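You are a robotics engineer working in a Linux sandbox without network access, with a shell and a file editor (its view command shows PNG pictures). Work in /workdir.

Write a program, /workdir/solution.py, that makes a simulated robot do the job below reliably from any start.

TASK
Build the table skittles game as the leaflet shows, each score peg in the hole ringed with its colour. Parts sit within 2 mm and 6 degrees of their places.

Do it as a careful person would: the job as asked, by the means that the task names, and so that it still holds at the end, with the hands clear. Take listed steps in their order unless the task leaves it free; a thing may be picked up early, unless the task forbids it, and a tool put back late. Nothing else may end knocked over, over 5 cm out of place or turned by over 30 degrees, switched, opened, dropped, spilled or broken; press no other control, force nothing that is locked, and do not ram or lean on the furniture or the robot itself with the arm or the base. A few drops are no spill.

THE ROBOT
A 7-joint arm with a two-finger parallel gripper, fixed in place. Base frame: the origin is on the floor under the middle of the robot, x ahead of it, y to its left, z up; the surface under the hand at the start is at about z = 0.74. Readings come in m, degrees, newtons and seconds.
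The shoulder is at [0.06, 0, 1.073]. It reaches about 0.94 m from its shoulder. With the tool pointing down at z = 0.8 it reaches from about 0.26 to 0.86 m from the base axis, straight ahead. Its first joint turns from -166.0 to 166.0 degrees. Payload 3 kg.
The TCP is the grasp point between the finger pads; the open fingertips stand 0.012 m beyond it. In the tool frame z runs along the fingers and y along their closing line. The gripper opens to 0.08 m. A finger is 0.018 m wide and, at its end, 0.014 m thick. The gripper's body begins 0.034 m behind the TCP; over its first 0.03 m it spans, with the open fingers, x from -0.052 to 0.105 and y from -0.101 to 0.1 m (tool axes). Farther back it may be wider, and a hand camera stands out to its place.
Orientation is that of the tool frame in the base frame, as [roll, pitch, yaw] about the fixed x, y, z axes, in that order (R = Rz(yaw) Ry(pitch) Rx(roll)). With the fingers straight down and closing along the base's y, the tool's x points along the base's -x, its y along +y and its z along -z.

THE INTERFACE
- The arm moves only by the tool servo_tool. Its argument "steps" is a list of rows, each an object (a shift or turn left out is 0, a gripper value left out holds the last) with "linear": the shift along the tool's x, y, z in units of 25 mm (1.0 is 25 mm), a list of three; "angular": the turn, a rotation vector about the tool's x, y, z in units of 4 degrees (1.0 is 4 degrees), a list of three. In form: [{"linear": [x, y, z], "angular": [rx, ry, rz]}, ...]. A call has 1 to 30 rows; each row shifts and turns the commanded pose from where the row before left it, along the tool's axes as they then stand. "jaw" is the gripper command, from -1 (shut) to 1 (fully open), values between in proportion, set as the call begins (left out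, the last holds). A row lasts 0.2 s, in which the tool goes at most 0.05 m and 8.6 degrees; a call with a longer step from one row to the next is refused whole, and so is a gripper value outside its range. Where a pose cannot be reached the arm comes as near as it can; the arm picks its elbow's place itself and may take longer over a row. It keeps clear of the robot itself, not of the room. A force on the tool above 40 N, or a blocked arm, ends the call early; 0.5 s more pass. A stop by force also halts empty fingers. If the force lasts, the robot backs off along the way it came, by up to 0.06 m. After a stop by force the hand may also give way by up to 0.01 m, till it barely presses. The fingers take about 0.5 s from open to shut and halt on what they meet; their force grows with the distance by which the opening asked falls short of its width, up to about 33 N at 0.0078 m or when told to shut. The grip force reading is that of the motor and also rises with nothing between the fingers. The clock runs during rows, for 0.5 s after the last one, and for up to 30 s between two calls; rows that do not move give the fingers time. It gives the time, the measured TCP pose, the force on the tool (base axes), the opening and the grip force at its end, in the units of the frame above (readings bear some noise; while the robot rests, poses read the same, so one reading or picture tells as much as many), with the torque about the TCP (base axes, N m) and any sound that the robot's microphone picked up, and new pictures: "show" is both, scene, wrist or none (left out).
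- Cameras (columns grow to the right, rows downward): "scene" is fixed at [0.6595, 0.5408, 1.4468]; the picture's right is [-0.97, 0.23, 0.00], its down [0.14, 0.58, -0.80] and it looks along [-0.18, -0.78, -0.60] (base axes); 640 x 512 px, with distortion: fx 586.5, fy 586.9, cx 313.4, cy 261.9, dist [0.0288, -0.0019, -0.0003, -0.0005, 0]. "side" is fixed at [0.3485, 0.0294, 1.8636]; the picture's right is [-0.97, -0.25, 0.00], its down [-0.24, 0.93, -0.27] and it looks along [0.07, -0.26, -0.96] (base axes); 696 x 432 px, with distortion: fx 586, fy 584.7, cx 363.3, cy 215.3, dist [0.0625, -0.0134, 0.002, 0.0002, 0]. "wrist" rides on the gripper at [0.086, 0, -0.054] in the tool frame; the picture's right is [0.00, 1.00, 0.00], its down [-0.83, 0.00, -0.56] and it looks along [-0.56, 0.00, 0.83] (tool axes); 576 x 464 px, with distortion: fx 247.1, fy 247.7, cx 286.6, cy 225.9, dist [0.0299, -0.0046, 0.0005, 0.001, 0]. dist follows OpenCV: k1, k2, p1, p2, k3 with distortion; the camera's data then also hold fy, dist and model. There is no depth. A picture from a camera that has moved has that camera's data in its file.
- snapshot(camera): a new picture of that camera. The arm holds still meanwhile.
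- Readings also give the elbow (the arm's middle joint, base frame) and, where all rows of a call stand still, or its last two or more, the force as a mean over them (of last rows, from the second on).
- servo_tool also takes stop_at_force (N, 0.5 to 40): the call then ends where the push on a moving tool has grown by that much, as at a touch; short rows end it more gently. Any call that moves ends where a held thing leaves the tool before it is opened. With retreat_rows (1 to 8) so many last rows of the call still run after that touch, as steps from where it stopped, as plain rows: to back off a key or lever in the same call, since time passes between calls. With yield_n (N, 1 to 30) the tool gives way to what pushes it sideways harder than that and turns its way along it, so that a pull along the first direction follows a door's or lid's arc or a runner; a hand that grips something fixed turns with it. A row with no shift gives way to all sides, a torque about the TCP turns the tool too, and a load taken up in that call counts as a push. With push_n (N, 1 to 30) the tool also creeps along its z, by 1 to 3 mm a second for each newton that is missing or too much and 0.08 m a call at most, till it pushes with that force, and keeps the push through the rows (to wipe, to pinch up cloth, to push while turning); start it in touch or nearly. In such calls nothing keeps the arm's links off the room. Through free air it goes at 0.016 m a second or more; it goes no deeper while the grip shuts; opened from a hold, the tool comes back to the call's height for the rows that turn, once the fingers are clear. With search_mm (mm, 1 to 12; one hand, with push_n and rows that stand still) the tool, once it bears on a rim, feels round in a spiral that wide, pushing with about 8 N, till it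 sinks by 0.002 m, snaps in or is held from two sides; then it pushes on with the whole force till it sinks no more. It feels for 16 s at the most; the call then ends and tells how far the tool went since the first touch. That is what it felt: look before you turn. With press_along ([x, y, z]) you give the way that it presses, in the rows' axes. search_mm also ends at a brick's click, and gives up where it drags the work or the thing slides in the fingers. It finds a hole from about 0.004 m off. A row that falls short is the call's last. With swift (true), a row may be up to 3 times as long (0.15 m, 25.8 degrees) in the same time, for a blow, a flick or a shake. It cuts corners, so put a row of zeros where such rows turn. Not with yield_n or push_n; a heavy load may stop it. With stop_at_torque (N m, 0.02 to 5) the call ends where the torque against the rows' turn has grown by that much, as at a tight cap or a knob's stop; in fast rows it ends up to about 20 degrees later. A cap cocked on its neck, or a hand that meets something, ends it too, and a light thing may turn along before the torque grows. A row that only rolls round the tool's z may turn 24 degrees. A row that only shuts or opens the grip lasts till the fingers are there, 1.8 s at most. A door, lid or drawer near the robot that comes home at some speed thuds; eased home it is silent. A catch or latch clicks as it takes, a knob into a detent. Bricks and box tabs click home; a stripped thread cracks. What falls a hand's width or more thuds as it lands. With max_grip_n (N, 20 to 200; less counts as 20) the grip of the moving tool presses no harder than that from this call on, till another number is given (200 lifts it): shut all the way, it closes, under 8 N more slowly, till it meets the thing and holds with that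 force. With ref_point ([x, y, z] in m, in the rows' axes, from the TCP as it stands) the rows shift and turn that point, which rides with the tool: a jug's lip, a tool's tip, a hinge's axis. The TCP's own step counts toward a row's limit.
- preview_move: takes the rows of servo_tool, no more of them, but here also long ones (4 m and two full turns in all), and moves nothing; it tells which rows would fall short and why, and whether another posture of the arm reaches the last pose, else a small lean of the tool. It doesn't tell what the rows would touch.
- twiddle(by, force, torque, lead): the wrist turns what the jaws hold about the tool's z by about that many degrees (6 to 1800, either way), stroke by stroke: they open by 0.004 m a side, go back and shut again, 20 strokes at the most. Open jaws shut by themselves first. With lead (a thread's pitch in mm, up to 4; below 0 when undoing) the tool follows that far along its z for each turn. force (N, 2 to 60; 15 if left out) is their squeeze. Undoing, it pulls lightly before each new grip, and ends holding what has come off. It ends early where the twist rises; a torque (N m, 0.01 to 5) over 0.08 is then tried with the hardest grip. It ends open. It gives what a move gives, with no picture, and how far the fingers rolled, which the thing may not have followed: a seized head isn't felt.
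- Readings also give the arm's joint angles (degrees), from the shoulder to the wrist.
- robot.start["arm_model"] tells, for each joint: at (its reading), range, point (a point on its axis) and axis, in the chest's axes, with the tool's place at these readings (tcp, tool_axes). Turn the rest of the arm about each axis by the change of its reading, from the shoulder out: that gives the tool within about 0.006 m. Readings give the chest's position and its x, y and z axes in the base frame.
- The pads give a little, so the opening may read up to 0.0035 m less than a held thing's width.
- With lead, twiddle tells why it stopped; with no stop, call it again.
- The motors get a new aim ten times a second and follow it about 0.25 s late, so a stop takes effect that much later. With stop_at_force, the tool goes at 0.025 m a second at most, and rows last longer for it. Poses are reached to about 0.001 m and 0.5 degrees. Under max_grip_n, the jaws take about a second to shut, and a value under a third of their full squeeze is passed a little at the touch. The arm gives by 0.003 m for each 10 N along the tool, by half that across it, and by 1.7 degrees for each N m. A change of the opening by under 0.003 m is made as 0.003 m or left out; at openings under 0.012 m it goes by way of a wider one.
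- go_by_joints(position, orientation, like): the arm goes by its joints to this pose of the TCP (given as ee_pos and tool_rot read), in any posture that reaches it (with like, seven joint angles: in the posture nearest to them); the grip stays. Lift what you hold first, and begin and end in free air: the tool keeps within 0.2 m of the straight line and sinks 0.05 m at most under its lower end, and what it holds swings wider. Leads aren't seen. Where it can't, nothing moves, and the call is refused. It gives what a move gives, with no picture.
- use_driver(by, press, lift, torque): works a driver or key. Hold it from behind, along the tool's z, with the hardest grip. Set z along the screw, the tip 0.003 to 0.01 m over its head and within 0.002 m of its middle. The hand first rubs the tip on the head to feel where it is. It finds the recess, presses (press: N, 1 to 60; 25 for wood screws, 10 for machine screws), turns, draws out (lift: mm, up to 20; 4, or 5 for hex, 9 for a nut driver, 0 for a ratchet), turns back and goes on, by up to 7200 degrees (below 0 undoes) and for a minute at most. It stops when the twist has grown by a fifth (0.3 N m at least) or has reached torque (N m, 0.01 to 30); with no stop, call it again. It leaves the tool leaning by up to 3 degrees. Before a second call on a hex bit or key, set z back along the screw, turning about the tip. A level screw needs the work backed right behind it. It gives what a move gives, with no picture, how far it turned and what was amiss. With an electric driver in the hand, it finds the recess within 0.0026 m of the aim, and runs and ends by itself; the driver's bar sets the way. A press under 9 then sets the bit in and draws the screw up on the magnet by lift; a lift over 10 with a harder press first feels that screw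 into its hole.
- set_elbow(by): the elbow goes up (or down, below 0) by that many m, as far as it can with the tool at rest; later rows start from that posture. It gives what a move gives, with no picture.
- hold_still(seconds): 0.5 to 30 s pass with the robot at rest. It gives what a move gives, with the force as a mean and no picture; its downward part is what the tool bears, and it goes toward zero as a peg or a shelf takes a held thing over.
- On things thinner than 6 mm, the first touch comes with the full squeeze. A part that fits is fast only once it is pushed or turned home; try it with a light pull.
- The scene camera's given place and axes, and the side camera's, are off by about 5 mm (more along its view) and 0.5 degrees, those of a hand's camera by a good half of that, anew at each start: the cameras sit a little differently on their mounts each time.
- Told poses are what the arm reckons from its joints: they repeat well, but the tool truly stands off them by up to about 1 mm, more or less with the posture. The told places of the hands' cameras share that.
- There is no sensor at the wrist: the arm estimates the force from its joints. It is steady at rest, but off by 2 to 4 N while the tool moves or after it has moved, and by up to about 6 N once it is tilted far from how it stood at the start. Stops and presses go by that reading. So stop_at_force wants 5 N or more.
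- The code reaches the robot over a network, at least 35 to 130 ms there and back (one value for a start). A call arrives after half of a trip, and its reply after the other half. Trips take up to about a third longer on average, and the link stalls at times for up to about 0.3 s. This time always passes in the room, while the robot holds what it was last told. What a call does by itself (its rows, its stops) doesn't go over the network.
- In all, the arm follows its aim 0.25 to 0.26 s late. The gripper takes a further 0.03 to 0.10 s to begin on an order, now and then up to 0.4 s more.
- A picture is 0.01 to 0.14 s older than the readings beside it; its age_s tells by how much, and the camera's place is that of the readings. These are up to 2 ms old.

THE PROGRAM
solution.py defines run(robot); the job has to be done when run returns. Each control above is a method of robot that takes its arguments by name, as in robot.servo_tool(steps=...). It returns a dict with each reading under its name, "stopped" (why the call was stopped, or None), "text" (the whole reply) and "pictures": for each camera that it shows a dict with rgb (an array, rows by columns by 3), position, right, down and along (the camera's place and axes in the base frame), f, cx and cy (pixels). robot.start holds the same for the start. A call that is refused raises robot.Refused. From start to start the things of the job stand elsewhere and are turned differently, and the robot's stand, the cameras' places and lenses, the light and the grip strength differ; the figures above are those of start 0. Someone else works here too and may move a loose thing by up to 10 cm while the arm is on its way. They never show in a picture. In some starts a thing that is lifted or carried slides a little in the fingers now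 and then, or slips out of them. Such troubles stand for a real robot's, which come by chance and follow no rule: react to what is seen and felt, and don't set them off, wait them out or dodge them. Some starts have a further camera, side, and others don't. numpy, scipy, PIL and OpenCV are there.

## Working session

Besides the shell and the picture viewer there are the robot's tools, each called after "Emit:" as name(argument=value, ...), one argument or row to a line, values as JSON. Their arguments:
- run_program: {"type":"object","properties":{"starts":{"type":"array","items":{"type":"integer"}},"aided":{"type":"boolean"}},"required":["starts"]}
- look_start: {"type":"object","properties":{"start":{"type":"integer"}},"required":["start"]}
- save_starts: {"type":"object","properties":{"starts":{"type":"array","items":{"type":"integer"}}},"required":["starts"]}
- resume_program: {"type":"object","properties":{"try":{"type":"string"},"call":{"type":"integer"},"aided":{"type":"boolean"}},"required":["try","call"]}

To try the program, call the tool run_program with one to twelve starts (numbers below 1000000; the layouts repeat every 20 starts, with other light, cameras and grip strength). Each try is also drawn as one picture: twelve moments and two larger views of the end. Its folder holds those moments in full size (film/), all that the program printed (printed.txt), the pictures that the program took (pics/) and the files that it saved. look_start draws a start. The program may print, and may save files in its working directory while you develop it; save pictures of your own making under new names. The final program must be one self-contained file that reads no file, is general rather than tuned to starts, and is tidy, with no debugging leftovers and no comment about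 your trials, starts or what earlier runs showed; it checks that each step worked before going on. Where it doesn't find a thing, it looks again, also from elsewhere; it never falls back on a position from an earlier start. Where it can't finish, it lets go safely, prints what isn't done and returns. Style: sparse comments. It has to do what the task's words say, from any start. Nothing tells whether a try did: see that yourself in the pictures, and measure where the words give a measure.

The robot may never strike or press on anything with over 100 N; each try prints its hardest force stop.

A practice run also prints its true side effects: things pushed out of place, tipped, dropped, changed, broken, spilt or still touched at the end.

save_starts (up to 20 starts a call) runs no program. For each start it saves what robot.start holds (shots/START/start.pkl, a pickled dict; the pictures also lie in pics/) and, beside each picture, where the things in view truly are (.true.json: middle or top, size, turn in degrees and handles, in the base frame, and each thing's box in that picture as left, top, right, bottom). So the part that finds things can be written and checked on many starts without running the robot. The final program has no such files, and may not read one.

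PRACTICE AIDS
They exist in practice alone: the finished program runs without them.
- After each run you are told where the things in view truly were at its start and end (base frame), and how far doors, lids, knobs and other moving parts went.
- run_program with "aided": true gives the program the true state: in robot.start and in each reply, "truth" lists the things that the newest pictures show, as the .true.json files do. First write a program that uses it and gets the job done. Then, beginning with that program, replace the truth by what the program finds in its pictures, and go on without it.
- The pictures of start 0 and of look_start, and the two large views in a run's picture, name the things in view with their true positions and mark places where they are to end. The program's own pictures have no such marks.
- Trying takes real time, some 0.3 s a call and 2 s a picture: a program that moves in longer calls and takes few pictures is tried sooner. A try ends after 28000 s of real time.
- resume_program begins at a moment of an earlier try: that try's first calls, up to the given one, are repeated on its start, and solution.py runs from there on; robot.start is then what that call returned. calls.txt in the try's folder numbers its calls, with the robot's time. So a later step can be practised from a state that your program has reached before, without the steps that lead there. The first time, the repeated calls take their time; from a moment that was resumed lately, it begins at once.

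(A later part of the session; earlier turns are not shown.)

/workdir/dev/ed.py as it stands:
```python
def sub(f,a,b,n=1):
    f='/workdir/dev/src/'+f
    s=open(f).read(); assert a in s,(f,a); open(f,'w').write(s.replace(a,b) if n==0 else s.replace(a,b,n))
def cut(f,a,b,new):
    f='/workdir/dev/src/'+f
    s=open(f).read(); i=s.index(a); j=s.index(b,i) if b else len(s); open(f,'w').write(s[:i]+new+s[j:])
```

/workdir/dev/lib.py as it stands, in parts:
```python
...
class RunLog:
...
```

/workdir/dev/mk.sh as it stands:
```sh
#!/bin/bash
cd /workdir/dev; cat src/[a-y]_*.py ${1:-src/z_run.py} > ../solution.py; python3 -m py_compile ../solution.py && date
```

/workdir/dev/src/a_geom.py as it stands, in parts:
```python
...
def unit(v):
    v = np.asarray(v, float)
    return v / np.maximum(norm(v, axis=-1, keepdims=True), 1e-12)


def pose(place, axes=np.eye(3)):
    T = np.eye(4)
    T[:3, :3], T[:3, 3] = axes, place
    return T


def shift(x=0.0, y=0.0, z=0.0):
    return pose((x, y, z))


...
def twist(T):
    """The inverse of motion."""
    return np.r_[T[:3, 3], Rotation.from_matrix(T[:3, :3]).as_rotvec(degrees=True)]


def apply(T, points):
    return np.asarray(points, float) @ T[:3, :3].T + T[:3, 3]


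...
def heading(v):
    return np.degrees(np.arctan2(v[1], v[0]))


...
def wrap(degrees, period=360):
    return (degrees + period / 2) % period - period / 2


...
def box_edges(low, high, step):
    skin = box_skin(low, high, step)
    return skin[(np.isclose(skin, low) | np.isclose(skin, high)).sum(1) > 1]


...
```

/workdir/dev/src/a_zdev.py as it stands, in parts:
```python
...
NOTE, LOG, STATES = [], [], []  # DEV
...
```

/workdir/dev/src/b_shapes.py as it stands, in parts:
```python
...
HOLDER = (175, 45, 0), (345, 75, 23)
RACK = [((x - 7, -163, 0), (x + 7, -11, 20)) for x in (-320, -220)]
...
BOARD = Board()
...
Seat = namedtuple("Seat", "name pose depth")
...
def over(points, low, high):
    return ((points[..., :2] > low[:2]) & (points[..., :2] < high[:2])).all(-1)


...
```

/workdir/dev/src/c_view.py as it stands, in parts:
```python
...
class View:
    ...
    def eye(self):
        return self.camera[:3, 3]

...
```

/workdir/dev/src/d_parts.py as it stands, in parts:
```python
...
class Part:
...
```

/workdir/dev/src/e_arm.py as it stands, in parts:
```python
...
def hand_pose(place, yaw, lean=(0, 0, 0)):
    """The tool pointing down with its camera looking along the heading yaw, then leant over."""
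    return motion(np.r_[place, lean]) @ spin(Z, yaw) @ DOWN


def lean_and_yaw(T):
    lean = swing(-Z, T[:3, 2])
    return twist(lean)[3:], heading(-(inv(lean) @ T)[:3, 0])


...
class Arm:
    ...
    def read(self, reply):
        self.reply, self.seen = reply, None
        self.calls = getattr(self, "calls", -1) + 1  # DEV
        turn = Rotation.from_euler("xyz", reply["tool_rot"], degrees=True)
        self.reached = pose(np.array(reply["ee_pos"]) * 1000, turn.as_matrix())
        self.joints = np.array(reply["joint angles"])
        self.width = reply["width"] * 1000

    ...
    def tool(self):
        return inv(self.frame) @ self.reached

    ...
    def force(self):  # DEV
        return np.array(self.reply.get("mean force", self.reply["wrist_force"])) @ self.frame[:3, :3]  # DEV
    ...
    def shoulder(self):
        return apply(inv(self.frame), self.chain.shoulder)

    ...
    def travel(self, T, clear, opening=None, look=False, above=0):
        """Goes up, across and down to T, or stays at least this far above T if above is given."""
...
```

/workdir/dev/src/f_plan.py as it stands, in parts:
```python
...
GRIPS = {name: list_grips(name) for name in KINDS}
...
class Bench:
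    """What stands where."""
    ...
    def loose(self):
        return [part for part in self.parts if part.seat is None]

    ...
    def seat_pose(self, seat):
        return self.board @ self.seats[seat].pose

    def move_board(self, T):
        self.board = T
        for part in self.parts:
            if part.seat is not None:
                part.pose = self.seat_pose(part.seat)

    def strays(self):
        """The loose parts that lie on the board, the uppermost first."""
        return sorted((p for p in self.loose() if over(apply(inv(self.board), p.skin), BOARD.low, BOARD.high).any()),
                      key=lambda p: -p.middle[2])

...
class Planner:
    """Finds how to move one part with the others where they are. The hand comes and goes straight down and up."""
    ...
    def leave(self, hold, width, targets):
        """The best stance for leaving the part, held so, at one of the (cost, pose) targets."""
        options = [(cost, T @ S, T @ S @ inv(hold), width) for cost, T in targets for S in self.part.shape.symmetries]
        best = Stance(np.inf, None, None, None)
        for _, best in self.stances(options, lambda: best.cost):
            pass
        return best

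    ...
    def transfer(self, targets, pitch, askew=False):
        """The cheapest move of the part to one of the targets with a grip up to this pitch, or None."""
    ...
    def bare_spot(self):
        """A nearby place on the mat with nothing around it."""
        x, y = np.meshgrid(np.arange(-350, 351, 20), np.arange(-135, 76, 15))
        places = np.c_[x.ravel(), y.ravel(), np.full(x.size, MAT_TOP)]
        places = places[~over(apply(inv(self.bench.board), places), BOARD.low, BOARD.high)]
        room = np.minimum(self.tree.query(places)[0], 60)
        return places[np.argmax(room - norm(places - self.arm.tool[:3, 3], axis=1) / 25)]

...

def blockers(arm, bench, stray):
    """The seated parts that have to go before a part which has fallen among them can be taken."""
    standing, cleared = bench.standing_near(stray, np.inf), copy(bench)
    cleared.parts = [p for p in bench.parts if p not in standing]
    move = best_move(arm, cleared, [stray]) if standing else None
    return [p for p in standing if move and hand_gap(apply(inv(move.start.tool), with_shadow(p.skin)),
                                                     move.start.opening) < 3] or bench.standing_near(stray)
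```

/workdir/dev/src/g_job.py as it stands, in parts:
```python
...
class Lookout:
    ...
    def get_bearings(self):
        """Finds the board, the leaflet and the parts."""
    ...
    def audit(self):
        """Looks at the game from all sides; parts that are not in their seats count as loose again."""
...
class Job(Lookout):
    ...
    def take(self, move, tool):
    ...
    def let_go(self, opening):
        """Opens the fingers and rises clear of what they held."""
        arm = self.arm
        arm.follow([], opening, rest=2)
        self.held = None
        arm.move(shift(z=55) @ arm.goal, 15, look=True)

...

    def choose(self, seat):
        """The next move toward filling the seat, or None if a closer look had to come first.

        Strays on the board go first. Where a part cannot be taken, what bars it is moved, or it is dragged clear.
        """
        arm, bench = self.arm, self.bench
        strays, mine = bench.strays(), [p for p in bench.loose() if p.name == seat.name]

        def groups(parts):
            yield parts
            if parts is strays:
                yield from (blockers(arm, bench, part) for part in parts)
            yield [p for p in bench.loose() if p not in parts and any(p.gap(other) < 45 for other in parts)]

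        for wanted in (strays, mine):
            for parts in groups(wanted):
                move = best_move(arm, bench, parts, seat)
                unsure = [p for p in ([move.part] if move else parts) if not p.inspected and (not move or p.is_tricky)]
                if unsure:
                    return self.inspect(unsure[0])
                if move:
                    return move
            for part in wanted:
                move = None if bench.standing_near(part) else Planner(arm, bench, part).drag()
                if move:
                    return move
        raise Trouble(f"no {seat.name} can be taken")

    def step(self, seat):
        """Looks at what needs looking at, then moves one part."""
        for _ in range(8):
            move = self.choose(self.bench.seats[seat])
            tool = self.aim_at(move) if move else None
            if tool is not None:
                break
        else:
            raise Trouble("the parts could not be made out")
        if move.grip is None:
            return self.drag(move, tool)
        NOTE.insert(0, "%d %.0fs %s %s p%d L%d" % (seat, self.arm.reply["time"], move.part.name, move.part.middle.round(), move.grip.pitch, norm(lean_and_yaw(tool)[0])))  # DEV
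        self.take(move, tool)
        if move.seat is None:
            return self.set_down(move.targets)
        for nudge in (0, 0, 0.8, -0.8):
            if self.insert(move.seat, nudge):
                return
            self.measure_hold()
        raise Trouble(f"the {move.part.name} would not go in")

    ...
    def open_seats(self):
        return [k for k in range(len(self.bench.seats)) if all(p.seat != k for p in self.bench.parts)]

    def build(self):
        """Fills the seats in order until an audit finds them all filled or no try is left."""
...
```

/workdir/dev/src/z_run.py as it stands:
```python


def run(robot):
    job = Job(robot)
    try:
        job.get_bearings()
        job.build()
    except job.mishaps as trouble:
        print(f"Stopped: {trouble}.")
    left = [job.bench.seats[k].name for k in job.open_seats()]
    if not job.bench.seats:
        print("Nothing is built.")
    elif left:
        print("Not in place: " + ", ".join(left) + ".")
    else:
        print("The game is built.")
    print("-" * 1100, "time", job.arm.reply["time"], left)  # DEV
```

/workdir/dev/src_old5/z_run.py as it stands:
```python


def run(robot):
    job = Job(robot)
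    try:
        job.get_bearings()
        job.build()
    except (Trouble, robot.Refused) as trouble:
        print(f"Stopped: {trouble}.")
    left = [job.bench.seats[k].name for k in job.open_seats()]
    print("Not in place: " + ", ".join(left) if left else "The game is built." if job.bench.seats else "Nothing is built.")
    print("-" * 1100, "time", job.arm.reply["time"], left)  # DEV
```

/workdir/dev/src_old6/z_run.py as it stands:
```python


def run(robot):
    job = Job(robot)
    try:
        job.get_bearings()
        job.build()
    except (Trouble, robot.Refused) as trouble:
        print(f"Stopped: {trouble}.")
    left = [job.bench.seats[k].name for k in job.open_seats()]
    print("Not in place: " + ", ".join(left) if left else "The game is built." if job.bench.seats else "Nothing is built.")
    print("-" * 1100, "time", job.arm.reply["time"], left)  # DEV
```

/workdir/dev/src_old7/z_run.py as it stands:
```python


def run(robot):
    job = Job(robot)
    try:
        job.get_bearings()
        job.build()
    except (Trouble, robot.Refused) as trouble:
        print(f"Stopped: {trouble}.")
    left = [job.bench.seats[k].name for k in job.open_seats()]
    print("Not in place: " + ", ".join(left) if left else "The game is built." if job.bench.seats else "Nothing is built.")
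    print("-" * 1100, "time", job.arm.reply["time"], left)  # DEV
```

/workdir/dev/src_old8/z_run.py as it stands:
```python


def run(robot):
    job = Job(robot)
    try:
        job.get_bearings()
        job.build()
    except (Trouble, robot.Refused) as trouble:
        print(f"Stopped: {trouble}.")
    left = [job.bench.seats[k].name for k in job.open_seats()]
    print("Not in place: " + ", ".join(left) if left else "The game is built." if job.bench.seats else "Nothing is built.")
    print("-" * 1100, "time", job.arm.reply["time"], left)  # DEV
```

View /workdir/runs/034_start53/film.png

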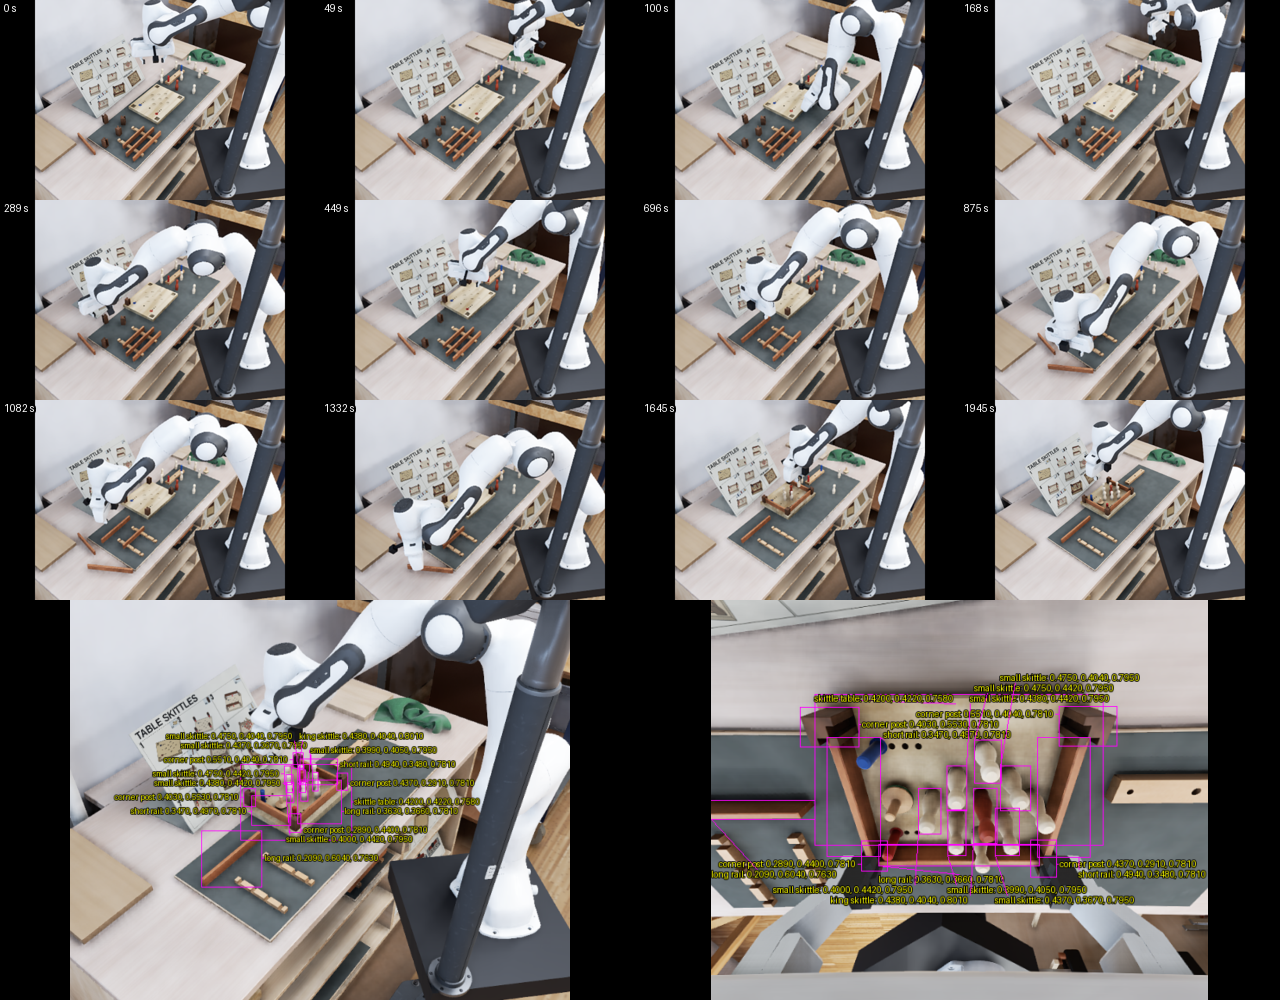

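```bash
cd /workdir; head -12 runs/015_start20/printed.txt | cut -c1-250; echo; head -12 runs/029_start40/printed.txt | cut -c1-250; echo; for f in runs/0[12]*/printed.txt runs/033*/printed.txt; do grep -H "spot" $f | head -1; done | awk '{gsub(/[\[\]]/," "); if (sqrt($3*$3+$4*$4)>22) print}'; cat dev/t_plan.py | head -30
```

```text
   spot [ 5.76 -7.41  0.  ] 1.0573864
   cal [ 1.53  3.26 -0.13  0.04  0.05  0.02 -0.86  2.46 -1.49  0.03 -0.2   0.28] 0.996641074856046
   cal [-0.01 -0.03  0.17 -0.01 -0.02 -0.02  0.16  0.11 -0.13  0.   -0.04 -0.  ] 0.9792059162612119
   found [] {}
   inspect post [-227.   71.   33.] t0.0 q0.76 moved 0.2 sure 1.05
0 127s post [-227.   71.   33.] p0 L0 aim(0.3 q0.75) w21.8 h(-0.3 0.4 -0.3 q0.55/0.56) b(-0.2 -0.3 -0.1|0.99 190) h(-0.3 0.4 -0.2 q0.57/0.60) b(0.1 0.2 -0.0|0.99 116) end-0.5 F2 b(0.1 -0.1 0.0|0.99 130) po(1.1 q0.62 m0.88)
   inspect post [-447.   85.   24.] t0.0 q0.74 moved 0.1 sure 1.04
   inspect post [-385.  -20.   33.] t0.0 q0.73 moved 0.2 sure 1.04
   inspect post [-170.  118.   33.] t0.0 q0.78 moved 0.1 sure 0.90
1 223s post [-170.  118.   33.] p0 L0 aim(1.3 q0.79) w21.8 h(-0.8 -0.0 -0.4 q0.70/0.78) b(0.0 0.2 0.1|0.93 156) h(-0.8 0.0 -0.3 q0.71/0.80) b(-0.2 0.2 -0.0|1.00 86) end0.2 F5 b(-0.2 0.3 0.1|0.97 120) po(0.7 q0.70 m0.83)
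2 251s post [-385.  -20.   33.] p0 L0 aim(0.4 q0.72) w21.8 h(-0.3 0.1 0.1 q0.34/0.38) b(0.1 -0.2 0.0|1.00 181) h(-0.3 -0.1 0.3 q0.35/0.38) b(0.2 -0.3 -0.1|1.00 105) end10.0 F4 SEARCH[ 0.6 -0.7  0.1] b(0.0 -0.9 0.3|0.97 151) po(1.2 q0.50 m0.85)
3 281s post [-447.   85.   24.] p0 L0 aim(0.5 q0.72) w21.8 h(-0.4 0.2 -0.6 q0.77/0.75) b(-0.1 0.4 -0.1|1.00 248) h(-0.4 0.3 -0.5 q0.78/0.78) b(-0.0 0.0 0.0|0.98 145) end-0.2 F3 b(-0.2 0.1 0.1|1.00 203) po(1.6 q0.68 m0.84)

   spot [ 2.47 -9.06  1.  ] 1.0620687
   cal [ 1.99  2.57  0.43  0.07  0.03 -0.34  2.27  0.08  6.   -0.38 -0.56 -0.05] 0.5793116476610809
   cal [-0.02 -0.01 -0.01 -0.   -0.01  0.15 -0.23 -0.02  0.    0.    0.07 -0.13] 0.34285246489670573
Stopped: the board's marks were not seen clearly.
Not in place: post, post, post, post, long rail, long rail, short rail, short rail, king, skittle, skittle, skittle, skittle, skittle, skittle, skittle, skittle, blue peg, red peg, top
----------------------------------------------------------------------------------------------------------------------------------------------------------------------------------------------------------------------------------------------------------

exec(open('/workdir/dev/lib.py').read())
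class FakeArm(Arm):
    def __init__(s,w): s.chain=Chain(w['start']);s.frame=w['frame'];s.mount=w['mount']
def world(n):
    w=pickle.load(open(f'/workdir/surv/w{n}.pkl','rb'));b=Bench();b.leaflet=w['leaflet'];b.parts=[Part(*p) for p in w['parts']]
    b.seats=list_seats(['blue peg','red peg'])
    for p in b.parts: p.settle()
    return FakeArm(w),b
def desc(arm,st): 
    l,y=lean_and_yaw(st.tool);return 'L%d o%d c%.0f'%(norm(l),st.opening,st.cost)
if __name__=='__main__':
  for n in map(int,sys.argv[1:]):
    arm,b=world(n);t0=time.time();worst=0
    for k,seat in enumerate(b.seats):
        for tr in range(5):
            pl=[p for p in b.loose() if p.name==seat.name];t1=time.time()
            move=best_move(arm,b,pl,seat);worst=max(worst,time.time()-t1)
            if not move: print(n,k,seat.name,'NO PLAN',[(p.middle.round(),round(p.tilt)) for p in pl]);pl[0].seat=k;pl[0].pose=seat.pose;break
            p=move.part;end=best_move.end
            if move.seat is None or move.cost>9 or move.grip.pitch: print(n,k,seat.name,p.middle.round(),'t%d'%p.tilt,'p%d'%move.grip.pitch,move.grip.pose[:3,3].round(),'|',desc(arm,move.start),'|',desc(arm,end),'%s t%d'%(end.part_pose[:2,3].round(),Part(p.name,end.part_pose).tilt) if move.seat is None else 'SEAT')
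            p.pose=end.part_pose
            if move.seat is seat: p.seat=k;break
            p.settle()
    print(n,'%.0fs worst %.0f'%(time.time()-t0,worst),flush=True)
```

```bash
cd /workdir; cat > dev/t_far.py <<'E'
exec(open('/workdir/dev/lib.py').read())
seen=set()
for d in sorted(glob.glob('/workdir/runs/03[3]_*')+glob.glob('/workdir/runs/029_*')+glob.glob('/workdir/runs/02[345]_*'),reverse=True):
    n=int(d.split('start')[1])%20
    if n in seen: continue
    try: R=RunLog(d.split('/')[-1]);s=R.states[-1]
    except Exception as e: continue
    if s['leaflet'] is None: print(d,'no leaflet');continue
    seen.add(n)
    arm=R.arm();b=Bench();b.leaflet=s['leaflet'];b.seats=[Seat(*x) for x in s['seats']]
    out={}
    for k,seat in enumerate(b.seats):
        if k in (9,10,12,13,15): continue
        b.parts=[]
        for j in range(k): p=Part(b.seats[j].name,np.eye(4));p.seat=j;b.parts.append(p)
        part=Part(seat.name,shift(-300,0,9))
        def ok(dx,dy):
            b.move_board(shift(dx,dy)@s['board']);P=Planner(arm,b,part)
            return any(P.leave(inv(g.pose),g.width,[(0,b.seat_pose(k))]).tool is not None for g in GRIPS[seat.name] if g.pitch==0)
        if not ok(0,100):
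            lo,hi=0,100
            while hi-lo>5:
                m=(lo+hi)/2
                lo,hi=(m,hi) if ok(0,m) else (lo,m)
            out[k]=int(lo)
        if not ok(0,-100): out[-k]='near'
    print(n,twist(b.leaflet)[[0,1]].round(),round(heading(b.leaflet[:3,0])),'board yaw',round(heading(s['board'][:3,0])),'shoulder',arm.shoulder.round(),out,flush=True)
E
time python3 dev/t_far.py
```

```text
19 [-129.  254.] -8 board yaw 0 shoulder [ 142. -493.  333.] {-3: 'near', 4: 93}
18 [-96. 245.] -20 board yaw 0 shoulder [ 100. -425.  333.] {1: 84, -2: 'near', -3: 'near', 4: 81, -5: 'near', -14: 'near', -16: 'near', -18: 'near'}
17 [ -9. 173.] 5 board yaw 0 shoulder [ 142. -493.  332.] {0: 75, 1: 93, -3: 'near', 4: 28}
16 [-99. 197.] -6 board yaw 0 shoulder [ -89. -645.  334.] {0: 78, 1: 53, 4: 43}
15 [ 15. 212.] 4 board yaw 0 shoulder [ 199. -475.  333.] {-3: 'near', 4: 65}
14 [ 18. 212.] 14 board yaw 0 shoulder [  92. -543.  333.] {0: 96, 4: 71}
13 [-66. 194.] 2 board yaw 0 shoulder [  42. -493.  333.] {-3: 'near', 4: 50}
12 [-135.  218.] -9 board yaw -1 shoulder [  57. -443.  333.] {-2: 'near', -3: 'near', 4: 56, -5: 'near', -14: 'near', -18: 'near'}
11 [-84. 206.] -13 board yaw -1 shoulder [  92. -593.  334.] {1: 75, 4: 50}
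5 [-21. 248.] 7 board yaw 0 shoulder [ 143. -543.  333.] {}
3 [ -6. 230.] 14 board yaw 0 shoulder [  92. -493.  332.] {-3: 'near', 4: 96}
0 [ 21. 200.] -8 board yaw 0 shoulder [  57. -443.  333.] {-2: 'near', -3: 'near', 4: 59, -5: 'near', -14: 'near', -18: 'near'}
10 [-63. 254.] -3 board yaw 0 shoulder [ 142. -543.  334.] {}
9 [-102.  197.] 7 board yaw 1 shoulder [ 142. -542.  333.] {4: 65}
8 [-75. 194.] 11 board yaw 0 shoulder [  -5. -494.  334.] {4: 68, -5: 'near'}
7 [ -3. 215.] 13 board yaw 0 shoulder [ 142. -593.  333.] {0: 90, 4: 78}
4 [-39. 224.] -4 board yaw 0 shoulder [-158. -493.  333.] {-2: 'near', 4: 75}
2 [-24. 242.] 6 board yaw 0 shoulder [ 142. -493.  333.] {-3: 'near'}
1 [-75. 206.] -14 board yaw 0 shoulder [ 250. -525.  333.] {1: 71, 4: 50}
real	1m37.413s
user	1m32.434s
sys	0m3.767s
```

```bash
cd /workdir; grep -n -B2 -A6 "Trouble" runs/015_start20/printed.txt | cut -c1-330 | head -50; ls runs/029_start40/pics runs/029_start40/film; grep -l "board is not where\|do not agree\|marks were not" runs/*/printed.txt; grep -c "" /dev/null; grep -H "doubt\|  gone\|  lost\|shifted" runs/0[123]*/printed.txt | cut -c1-130 | awk -F: '{c[$1]++} END {for (k in c) printf "%s:%d ", substr(k,6,12), c[k]}'
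```

```text
27-14 663s skittle [433.  18.  31.] p0 L0 aim(0.5 q0.52) w14.1 h(0.3 0.1 0.1 q0.74/0.75) b(0.4 0.5 -0.1|0.99 169) h(0.2 0.2 -0.1 q0.47/0.49) b(0.0 -0.2 -0.0|0.99 110) end0.1 F2 b(-0.1 0.3 -0.0|1.00 153) sk(0.3 q0.44 m0.77)
28-15 699s skittle [237. -84.  40.] p0 L0 aim(0.2 q0.78) w14.1 h(0.0 -0.2 0.3 q0.44/0.50) b(0.2 -0.2 -0.0|1.00 145) h(-0.0 -0.2 0.1 q0.35/0.37) b(-0.1 -0.4 0.0|0.99 99) end0.2 F2 b(-0.2 0.4 0.1|0.98 110) sk(1.1 q0.36 m0.78)
29:Trouble: the board is not where it was.
30-16 737s skittle [ 217. -147.   40.] p0 L0 aim(0.5 q0.66) w14.3 h(0.1 -0.3 0.3 q0.61/0.64) b(-0.1 -0.1 -0.0|1.00 15) b(-0.1 -0.1 -0.0|1.00 15) h(-0.1 -0.2 0.2 q0.73/0.74) down0.1 F0
31-   audit b(0.2 0.1 0.0|0.99 502) lo(1.0 q0.70 m0.84) lo(0.9 q0.74 m0.88) sh(0.7 q0.73 m0.82) sh(0.4 q0.66 m0.83) po(0.6 q0.57 m0.77) po(0.7 q0.55 m0.68) po(1.5 q0.54 m0.74) po(0.7 q0.59 m0.74) ki(0.6 q0.74 m0.88) sk(0.8 q0.53 m0.86) sk(0.7 q0.52 m0.87) sk(0.9 q0.50 m0.84) sk(0.5 q0.57 m0.87) sk(0.9 q0.48 m0.81) sk(0.6 q0.55 m
32-
33:Trouble: the board is not where it was.
34-16 796s skittle [380. -50.  40.] p0 L0 aim(0.4 q0.67) w13.9 h(-0.0 -0.3 -0.0 q0.62/0.61) b(-0.3 -0.2 -0.1|0.88 17) b(-0.3 -0.2 -0.1|0.88 17) h(-0.2 -0.3 -0.0 q0.73/0.73) down0.2 F2
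35-   audit b(0.0 -0.3 0.0|0.98 502) lo(0.9 q0.68 m0.82) lo(0.7 q0.74 m0.88) sh(0.6 q0.77 m0.85) sh(0.5 q0.65 m0.82) po(0.8 q0.56 m0.75) po(1.0 q0.57 m0.73) po(0.9 q0.50 m0.70) po(0.7 q0.60 m0.76) ki(0.5 q0.77 m0.91) sk(0.7 q0.54 m0.85) sk(0.7 q0.51 m0.80) sk(0.6 q0.49 m0.83) sk(0.4 q0.57 m0.86) sk(0.7 q0.50 m0.82) sk(0.4 q0.55 
36-
37:Trouble: the board is not where it was.
38-16 848s skittle [381. -50.  40.] p0 L0 aim(0.5 q0.32) w14.1 h(-0.0 -0.4 0.3 q0.68/0.67) b(-0.2 -0.0 -0.0|1.00 15) b(-0.2 -0.0 -0.0|1.00 15) h(-0.2 -0.3 0.0 q0.72/0.72) down0.2 F2
39-   audit b(-0.0 0.2 -0.0|1.00 504) lo(0.9 q0.69 m0.83) lo(0.8 q0.74 m0.89) sh(0.8 q0.70 m0.78) sh(0.8 q0.64 m0.81) po(0.6 q0.56 m0.75) po(0.9 q0.53 m0.66) po(1.3 q0.53 m0.74) po(0.6 q0.57 m0.72) ki(0.6 q0.76 m0.90) sk(0.8 q0.51 m0.82) sk(0.6 q0.51 m0.84) sk(0.8 q0.51 m0.85) sk(0.3 q0.54 m0.83) sk(1.1 q0.45 m0.74) sk(0.5 q0.57
40-
41:Trouble: the board is not where it was.
42-16 906s skittle [380. -50.  40.] p0 L0 aim(0.8 q0.59) w14.1 h(0.1 -0.2 0.1 q0.65/0.65) b(-0.2 -0.1 -0.0|1.00 15) b(-0.2 -0.1 -0.0|1.00 15) h(-0.0 -0.2 0.2 q0.75/0.76) down0.2 F1
43-   audit b(-0.1 0.1 -0.0|1.00 502) lo(0.8 q0.71 m0.85) lo(0.8 q0.73 m0.88) sh(0.8 q0.76 m0.85) sh(0.6 q0.68 m0.85) po(0.6 q0.54 m0.73) po(1.1 q0.57 m0.70) po(1.5 q0.53 m0.73) po(0.6 q0.60 m0.77) ki(0.5 q0.76 m0.89) sk(0.8 q0.53 m0.84) sk(0.8 q0.50 m0.84) sk(0.9 q0.51 m0.86) sk(0.5 q0.53 m0.84) sk(0.7 q0.49 m0.82) sk(0.7 q0.52
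44-
45:Trouble: the board is not where it was.
46-16 964s skittle [381. -49.  40.] p0 L0 aim(0.2 q0.69) w14.1 h(0.1 -0.2 0.2 q0.62/0.62) b(-0.3 -0.2 -0.1|1.00 16) b(-0.3 -0.0 -0.2|1.00 16) h(0.0 -0.1 0.0 q0.68/0.72) down0.1 F2
47-   audit b(-0.0 -0.3 0.0|0.99 505) lo(1.1 q0.71 m0.86) lo(1.1 q0.74 m0.89) sh(0.5 q0.75 m0.83) sh(0.3 q0.66 m0.83) po(0.8 q0.56 m0.74) po(1.1 q0.54 m0.68) po(1.4 q0.50 m0.70) po(1.1 q0.61 m0.75) ki(0.6 q0.77 m0.91) sk(0.5 q0.53 m0.85) sk(0.5 q0.52 m0.86) sk(0.7 q0.49 m0.82) sk(0.4 q0.54 m0.84) sk(0.6 q0.48 m0.81) sk(0.5 q0.56
48-
49:Trouble: the board is not where it was.
50-16 1017s skittle [380. -50.  40.] p0 L0 aim(0.5 q0.54) w14.1 h(0.0 -0.2 0.2 q0.67/0.63) b(-0.1 0.1 0.0|1.00 15) b(-0.1 0.1 0.0|1.00 15) h(-0.1 -0.0 -0.1 q0.69/0.65) down0.0 F2
51-   audit b(0.2 0.2 -0.0|0.99 503) lo(1.1 q0.70 m0.85) lo(0.9 q0.75 m0.90) sh(0.8 q0.75 m0.83) sh(0.8 q0.69 m0.86) po(0.8 q0.57 m0.77) po(0.9 q0.54 m0.68) po(1.2 q0.50 m0.68) po(0.9 q0.60 m0.77) ki(0.6 q0.76 m0.89) sk(0.6 q0.53 m0.86) sk(0.5 q0.53 m0.87) sk(0.7 q0.51 m0.85) sk(0.4 q0.55 m0.84) sk(0.6 q0.50 m0.85) sk(0.5 q0.56 
52-
53:Trouble: the board is not where it was.
54-16 1073s skittle [381. -52.  40.] p0 L0 aim(0.7 q0.59) w14.1 h(1.6 -1.0 -0.7 q0.49/0.64) h(-0.1 -0.2 0.0 q0.61/0.62) b(-0.3 -0.1 -0.0|1.00 16) b(-0.3 -0.1 -0.0|1.00 17) h(-0.0 0.0 -0.2 q0.66/0.69) down1.0 F2
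55-   audit b(-0.1 -0.0 -0.0|1.00 504) lo(0.8 q0.71 m0.86) lo(1.0 q0.75 m0.89) sh(0.6 q0.74 m0.83) sh(0.6 q0.68 m0.86) po(0.9 q0.55 m0.74) po(1.2 q0.55 m0.68) po(1.6 q0.55 m0.75) po(0.6 q0.63 m0.78) ki(0.7 q0.77 m0.92) sk(0.7 q0.57 m0.90) sk(0.6 q0.52 m0.86) sk(0.8 q0.51 m0.84) sk(0.4 q0.54 m0.85) sk(0.8 q0.51 m0.86) sk(0.5 q0.5
56-
57:Trouble: the board is not where it was.
58-16 1141s skittle [380. -50.  40.] p0 L0 aim(1.0 q0.68) w14.1 h(0.0 -0.3 0.2 q0.61/0.57) b(-0.5 0.1 -0.1|0.95 21) b(-0.6 0.1 -0.1|0.95 20) h(-0.2 -0.2 -0.1 q0.69/0.69) down0.1 F2
59-   audit b(0.0 0.0 0.0|1.00 502) lo(0.9 q0.70 m0.85) lo(1.1 q0.74 m0.90) sh(0.6 q0.76 m0.85) sh(0.5 q0.69 m0.86) po(0.6 q0.59 m0.78) po(1.0 q0.53 m0.68) po(1.4 q0.53 m0.74) po(0.6 q0.60 m0.76) ki(0.6 q0.76 m0.88) sk(0.7 q0.56 m0.88) sk(0.6 q0.50 m0.82) sk(0.6 q0.51 m0.84) sk(0.4 q0.55 m0.84) sk(0.7 q0.47 m0.80) sk(0.4 q0.55 m
60-
61-17 1198s blue peg [330.  60.  38.] p0 L0 aim(0.2 q0.66) w11.0 h(-0.1 -0.0 -0.0 q0.64/0.74) b(0.1 -0.3 -0.1|1.00 106) h(1.8 0.4 -17.9 q0.20/0.42) h(-3.0 0.9 19.0 q0.34/0.82) h(-0.2 -0.0 -0.1 q0.79/0.78) b(-0.1 0.1 0.1|0.99 119) h(-0.1 -0.1 -0.0 q0.66/0.62) b(0.0 -0.1 0.0|1.00 104) end-1.3 F9 b(0.1 0.2 -0.0|1.00 101) bl(0.3 q0.
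62-   TRAVEL None [-3.71  1.05 13.32  0.98 -0.02 -3.44] [-22.6  -0.7  -5.7 147.3  11.6  42.9  33.7] [-28.76  -4.34   0.   147.38  12.06  45.98  36.9 ]
63:Trouble: the arm did not get where it was sent.
64-   TRAVEL None [ 6.51 -3.26 17.01  0.99 -0.09 -2.92] [-15.1  21.2  -3.9 117.6  19.7  42.6  79.7] [-20.    18.76   0.   117.56  17.2   43.81  83.72]
65:Trouble: the arm did not get where it was sent.
66-18 1256s red peg [190.  60.  39.] p0 L0 aim(0.3 q0.76) w11.0 h(-0.0 -0.1 0.1 q0.64/0.67) b(-0.1 -0.1 0.0|1.00 114) h(0.6 1.3 -18.7 q0.21/0.33) h(2.4 6.2 6.7 q0.27/0.76) h(-0.0 -0.0 0.0 q0.78/0.74) b(0.0 0.2 -0.0|0.98 65) h(-0.0 -0.0 0.0 q0.77/0.76) b(-0.0 -0.5 0.0|1.00 70) end3.2 F0 SEARCH[-1.1  3.6 -7.7] h(-0.3 -1.7 18.1 q0.
67-   audit b(0.1 -0.1 0.1|1.00 451) lo(1.1 q0.69 m0.86) lo(0.4 q0.71 m0.86) sh(0.6 q0.75 m0.84) sh(0.3 q0.61 m0.80) po(0.6 q0.65 m0.82) po(0.9 q0.53 m0.66) po(0.7 q0.55 m0.77) po(0.5 q0.61 m0.77) ki(0.5 q0.75 m0.89) sk(0.8 q0.56 m0.87) sk(0.7 q0.52 m0.86) sk(0.9 q0.50 m0.82) sk(0.4 q0.59 m0.88) sk(0.7 q0.49 m0.83) sk(0.6 q0.53 
68-
69-   doubt red peg [-219.31   84.5    31.02] [np.float64(0.6360410830999067)] aim(0.6 q0.14)
70-   lost red peg [-219.31   84.5    31.02] 0.06309941772314401
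71-   found [('red peg', array([-233.,   95.,   15.]), 90, np.float64(0.89))] {}
runs/029_start40/film:
00_0s.png
01_7s.png
02_12s.png
03_25s.png
04_31s.png
05_37s.png
06_42s.png
07_47s.png
08_54s.png
09_65s.png
10_71s.png
11_73s.png

runs/029_start40/pics:
000_scene.json
000_scene.png
000_side.json
000_side.png
000_wrist.json
000_wrist.png
002_wrist.json
002_wrist.png
005_wrist.json
005_wrist.png
007_wrist.json
007_wrist.png
010_wrist.json
010_wrist.png
013_wrist.json
013_wrist.png
015_wrist.json
015_wrist.png
018_wrist.json
018_wrist.png
021_wrist.json
021_wrist.png
023_wrist.json
023_wrist.png
026_wrist.json
026_wrist.png
028_wrist.json
028_wrist.png
032_wrist.json
032_wrist.png
034_wrist.json
034_wrist.png
037_wrist.json
037_wrist.png
039_wrist.json
039_wrist.png
042_wrist.json
042_wrist.png
044_wrist.json
044_wrist.png
046_wrist.json
046_wrist.png
049_wrist.json
049_wrist.png
051_wrist.json
051_wrist.png
054_wrist.json
054_wrist.png
056_wrist.json
056_wrist.png
059_wrist.json
059_wrist.png
runs/015_start20/printed.txt
runs/029_start40/printed.txt
runs/034_start33/printed.txt
runs/034_start53/printed.txt
0
029_start31/:2 029_start49/:1 016_start23/:2 032_start45/:9 029_start45/:4 033_start45/:2 017_start32/:3 025_start29/:8 025_start21/:1 017_start29/:2 015_start20/:4 025_start36/:1 017_start36/:2 016_start24/:3 029_start44/:2 016_start26/:3 030_start45/:5 025_start39/:1 017_start39/:3 033_start59/:1 033_start51/:3 027_start29/:1 016_start22/:1 028_start29/:2 017_start35/:2 
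```

View /workdir/runs/029_start40/film.png

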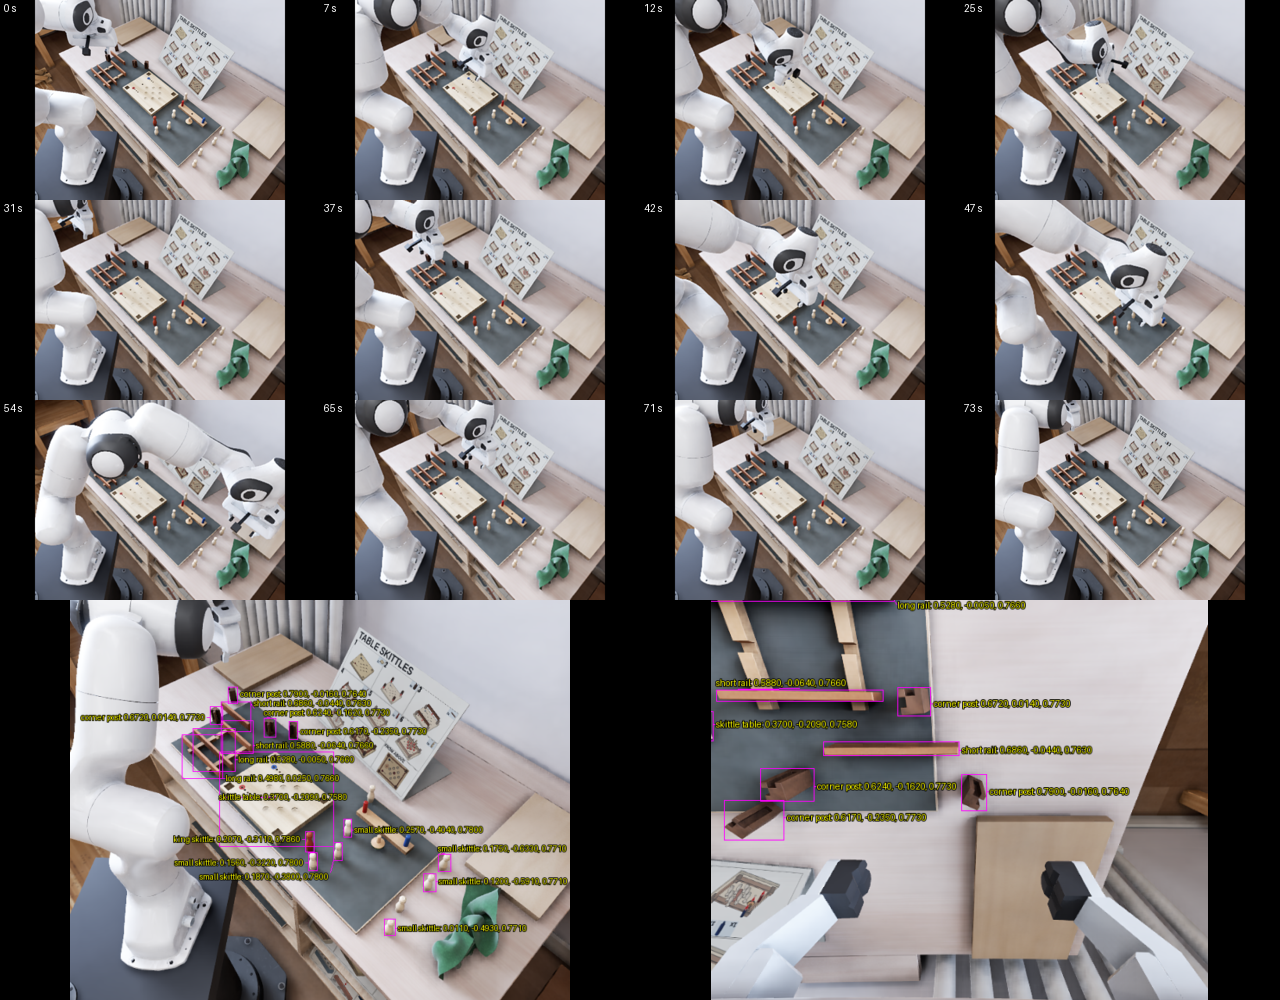

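```bash
cd /workdir; cat > /tmp/e2.py <<'E'
exec(open('/workdir/dev/ed.py').read())
sub('f_plan.py','''def blockers(arm, bench, stray):''','''def is_in_reach(arm, bench, seat):
    """Whether the hand can come down to this seat with the board where it lies."""
    part = Part(bench.seats[seat].name, bench.seat_pose(seat))
    planner = Planner(arm, bench, part)
    return any(planner.leave(inv(grip.pose), grip.width, [(0, part.pose)]).tool is not None
               for grip in GRIPS[part.name] if grip.pitch <= 12)


def board_move(arm, bench):
    """A move that draws the board toward the middle of the mat by one of its posts or rails, or None."""
    offset, ways = bench.board[:3, 3], []
    for handle in bench.parts:
        if handle.seat is not None and not handle.shape.round:
            # Drawn along a line through its middle, the board does not turn.
            line = unit((handle.middle - offset) * [1, 1, 0])
            ways += [(handle, -line * (line @ offset) * share) for share in (1, 0.5)]
    things = np.vstack([p.skin for p in bench.loose()] + [box_edges(*box, 4) for box in (HOLDER, *RACK)])
    for handle, way in sorted(ways, key=lambda w: -norm(w[1])):
        if norm(way) > 5 and not over(apply(inv(bench.board), things - way), BOARD.low - 3, BOARD.high + 3).any():
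            move = Planner(arm, bench, handle).transfer([(0, pose(way) @ handle.pose)], 25)
            if move:
                return move
    return None


def blockers(arm, bench, stray):''')
sub('f_plan.py','''        places = places[~over(apply(inv(self.bench.board), places), BOARD.low, BOARD.high)]
        effort =''','''        for board in (self.bench.board, np.eye(4)):
            places = places[~over(apply(inv(board), places), BOARD.low - 15, BOARD.high + 15)]
        effort =''')
sub('g_job.py','''    def choose(self, seat):''','''    def draw_board(self, move):
        """Slides the board over the mat by a part that sits in it."""
        arm, bench, seat = self.arm, self.bench, move.part.seat
        way = move.targets[0][1] @ inv(move.part.pose)
        arm.travel(move.start.tool, self.clear, 80, above=45)
        self.take(move, move.start.tool)
        arm.move(way @ arm.goal, 3, stop_at_force=20)
        NOTE.append("DRAW %s %s F%s w%.1f" % (move.part.name, way[:2, 3].round(), arm.force.round(), arm.width))  # DEV
        move.part.seat = seat
        bench.move_board(pose(arm.tool[:3, 3] - move.start.tool[:3, 3]) @ bench.board)
        self.let_go(move.start.opening)
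        self.audit()

    def choose(self, seat):''')
sub('g_job.py','''        """Looks at what needs looking at, then moves one part."""
        for _ in range(8):
            move = self.choose(self.bench.seats[seat])
''','''        """Looks at what needs looking at, then moves one part, or the board if it has been put out of reach."""
        arm, bench = self.arm, self.bench
        if norm(bench.board[:2, 3]) > 20 and not bench.strays() and not is_in_reach(arm, bench, seat):
            posts = [k for k in self.open_seats() if bench.seats[k].name == "post" and is_in_reach(arm, bench, k)]
            move = None if posts else board_move(arm, bench)
            if move:
                return self.draw_board(move)
            seat = posts[0] if posts else seat
        for _ in range(8):
            move = self.choose(bench.seats[seat])
''')
sub('g_job.py','''        bench.move_board(pose(arm.tool[:3, 3] - move.start.tool[:3, 3]) @ bench.board)''','''        bench.move_board(shift(*(arm.tool - move.start.tool)[:2, 3]) @ bench.board)''')
E
python3 /tmp/e2.py; cat > dev/t_far2.py <<'E'
exec(open('/workdir/dev/lib.py').read())
seen=set()
for d in sorted(glob.glob('/workdir/runs/03[3]_*')+glob.glob('/workdir/runs/029_*')+glob.glob('/workdir/runs/02[345]_*'),reverse=True):
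    n=int(d.split('start')[1])%20
    if n in seen or n not in (0,12,18,17,16,1,8): continue
    try: R=RunLog(d.split('/')[-1]);s=R.states[-1]
    except Exception as e: continue
    seen.add(n)
    arm=R.arm();b=Bench();b.leaflet=s['leaflet'];b.seats=[Seat(*x) for x in s['seats']]
    for off in ((0,-86),(40,-86),(-50,-80),(0,60),(0,90),(-60,60),(40,70)):
      b.parts=[];b.board=shift(*off);log=[]
      for it in range(40):
        op=[k for k in range(20) if all(p.seat!=k for p in b.parts)]
        if not op: break
        k=op[0]
        if norm(b.board[:2,3])>20 and not is_in_reach(arm,b,k):
            posts=[j for j in op if j<4 and is_in_reach(arm,b,j)]
            m=None if posts else board_move(arm,b)
            if m:
                b.move_board(m.targets[0][1]@inv(m.part.pose)@b.board);log.append((k,m.part.name,b.board[:2,3].round().tolist()));continue
            if not posts: log.append(('STUCK',k))
            k=posts[0] if posts else k
        p=Part(b.seats[k].name,b.seat_pose(k));p.seat=k;b.parts.append(p)
      if log: print(n,off,log,flush=True)
E
time python3 dev/t_far2.py
```

```text
18 (0, -86) [(3, 'post', [-41.0, -54.0])]
18 (40, -86) [(3, 'post', [-27.0, -35.0])]
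18 (-50, -80) [(3, 'post', [20.0, -27.0])]
18 (0, 90) [(4, 'post', [43.0, 57.0])]
17 (0, 60) [(4, 'post', [29.0, 38.0]), (4, 'post', [-8.0, 10.0])]
17 (0, 90) [(0, 'post', [-43.0, 57.0]), (4, 'post', [12.0, 15.0])]
17 (-60, 60) [(4, 'post', [7.0, 9.0])]
17 (40, 70) [(4, 'post', [-19.0, 25.0])]
16 (0, 60) [(4, 'post', [29.0, 38.0])]
16 (0, 90) [(4, 'post', [43.0, 57.0]), (4, 'post', [-12.0, 15.0])]
16 (-60, 60) [(4, 'post', [7.0, 9.0])]
16 (40, 70) [(4, 'post', [-19.0, 25.0])]
12 (0, -86) [(5, 'long rail', [0.0, 0.0])]
12 (40, -86) [(5, 'long rail', [40.0, 0.0])]
12 (0, 60) [(4, 'post', [29.0, 38.0])]
12 (0, 90) [(4, 'post', [43.0, 57.0])]
0 (40, -86) [(5, 'long rail', [40.0, 0.0])]
0 (0, 90) [(4, 'post', [43.0, 57.0])]
0 (40, 70) [(4, 'post', [-19.0, 25.0])]
8 (0, 90) [(4, 'post', [43.0, 57.0])]
1 (0, 60) [(4, 'post', [29.0, 38.0])]
1 (0, 90) [(1, 'post', [43.0, 57.0]), (4, 'post', [-12.0, 15.0])]
1 (40, 70) [(4, 'post', [-19.0, 25.0])]
real	2m28.510s
user	2m21.494s
sys	0m5.481s
```

```bash
cd /workdir; cat > dev/x_shove.py <<'E'
def shove(job, side, along, dist):
    arm, B = job.arm, job.bench.board
    yaw = heading(B[:3, 0])
    out = B[:3, 1] * side
    tools = [hand_pose(apply(B, (along, side * 122, 26)), yaw + t, np.cross(Z, out) * (10 if side < 0 else 0)) for t in (90, -90)]
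    T = min(tools, key=lambda T: abs(wrap(lean_and_yaw(T)[1] - 90)))
    if side > 0: T = min(tools, key=lambda T: T[:3, 0] @ Y)
    arm.travel(T, job.clear, 0, above=45)
    print('shove', arm.move(T, 5, stop_at_force=20), arm.tool[:3, 3])
    print('shove', arm.move(pose(-out * (dist + 13)) @ T, 3, stop_at_force=25), arm.tool[:3, 3], arm.force)
    arm.move(pose(out * 8) @ arm.goal, 4)
    arm.move(shift(z=90) @ arm.goal, 15)


def run(robot):
    job = Job(robot)
    job.get_bearings()
    if job.arm.shoulder[1] > -450:
        shove(job, 1, 0, 86)
    else:
        shove(job, -1, 0, 62)
    job.open_seats = lambda f=job.open_seats: [k for k in f() if k <= 8]
    job.build()
    print("-" * 1100, "time", job.arm.reply["time"], job.open_seats())
E
dev/mk.sh x_shove.py
```

```text
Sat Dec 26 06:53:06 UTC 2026
```

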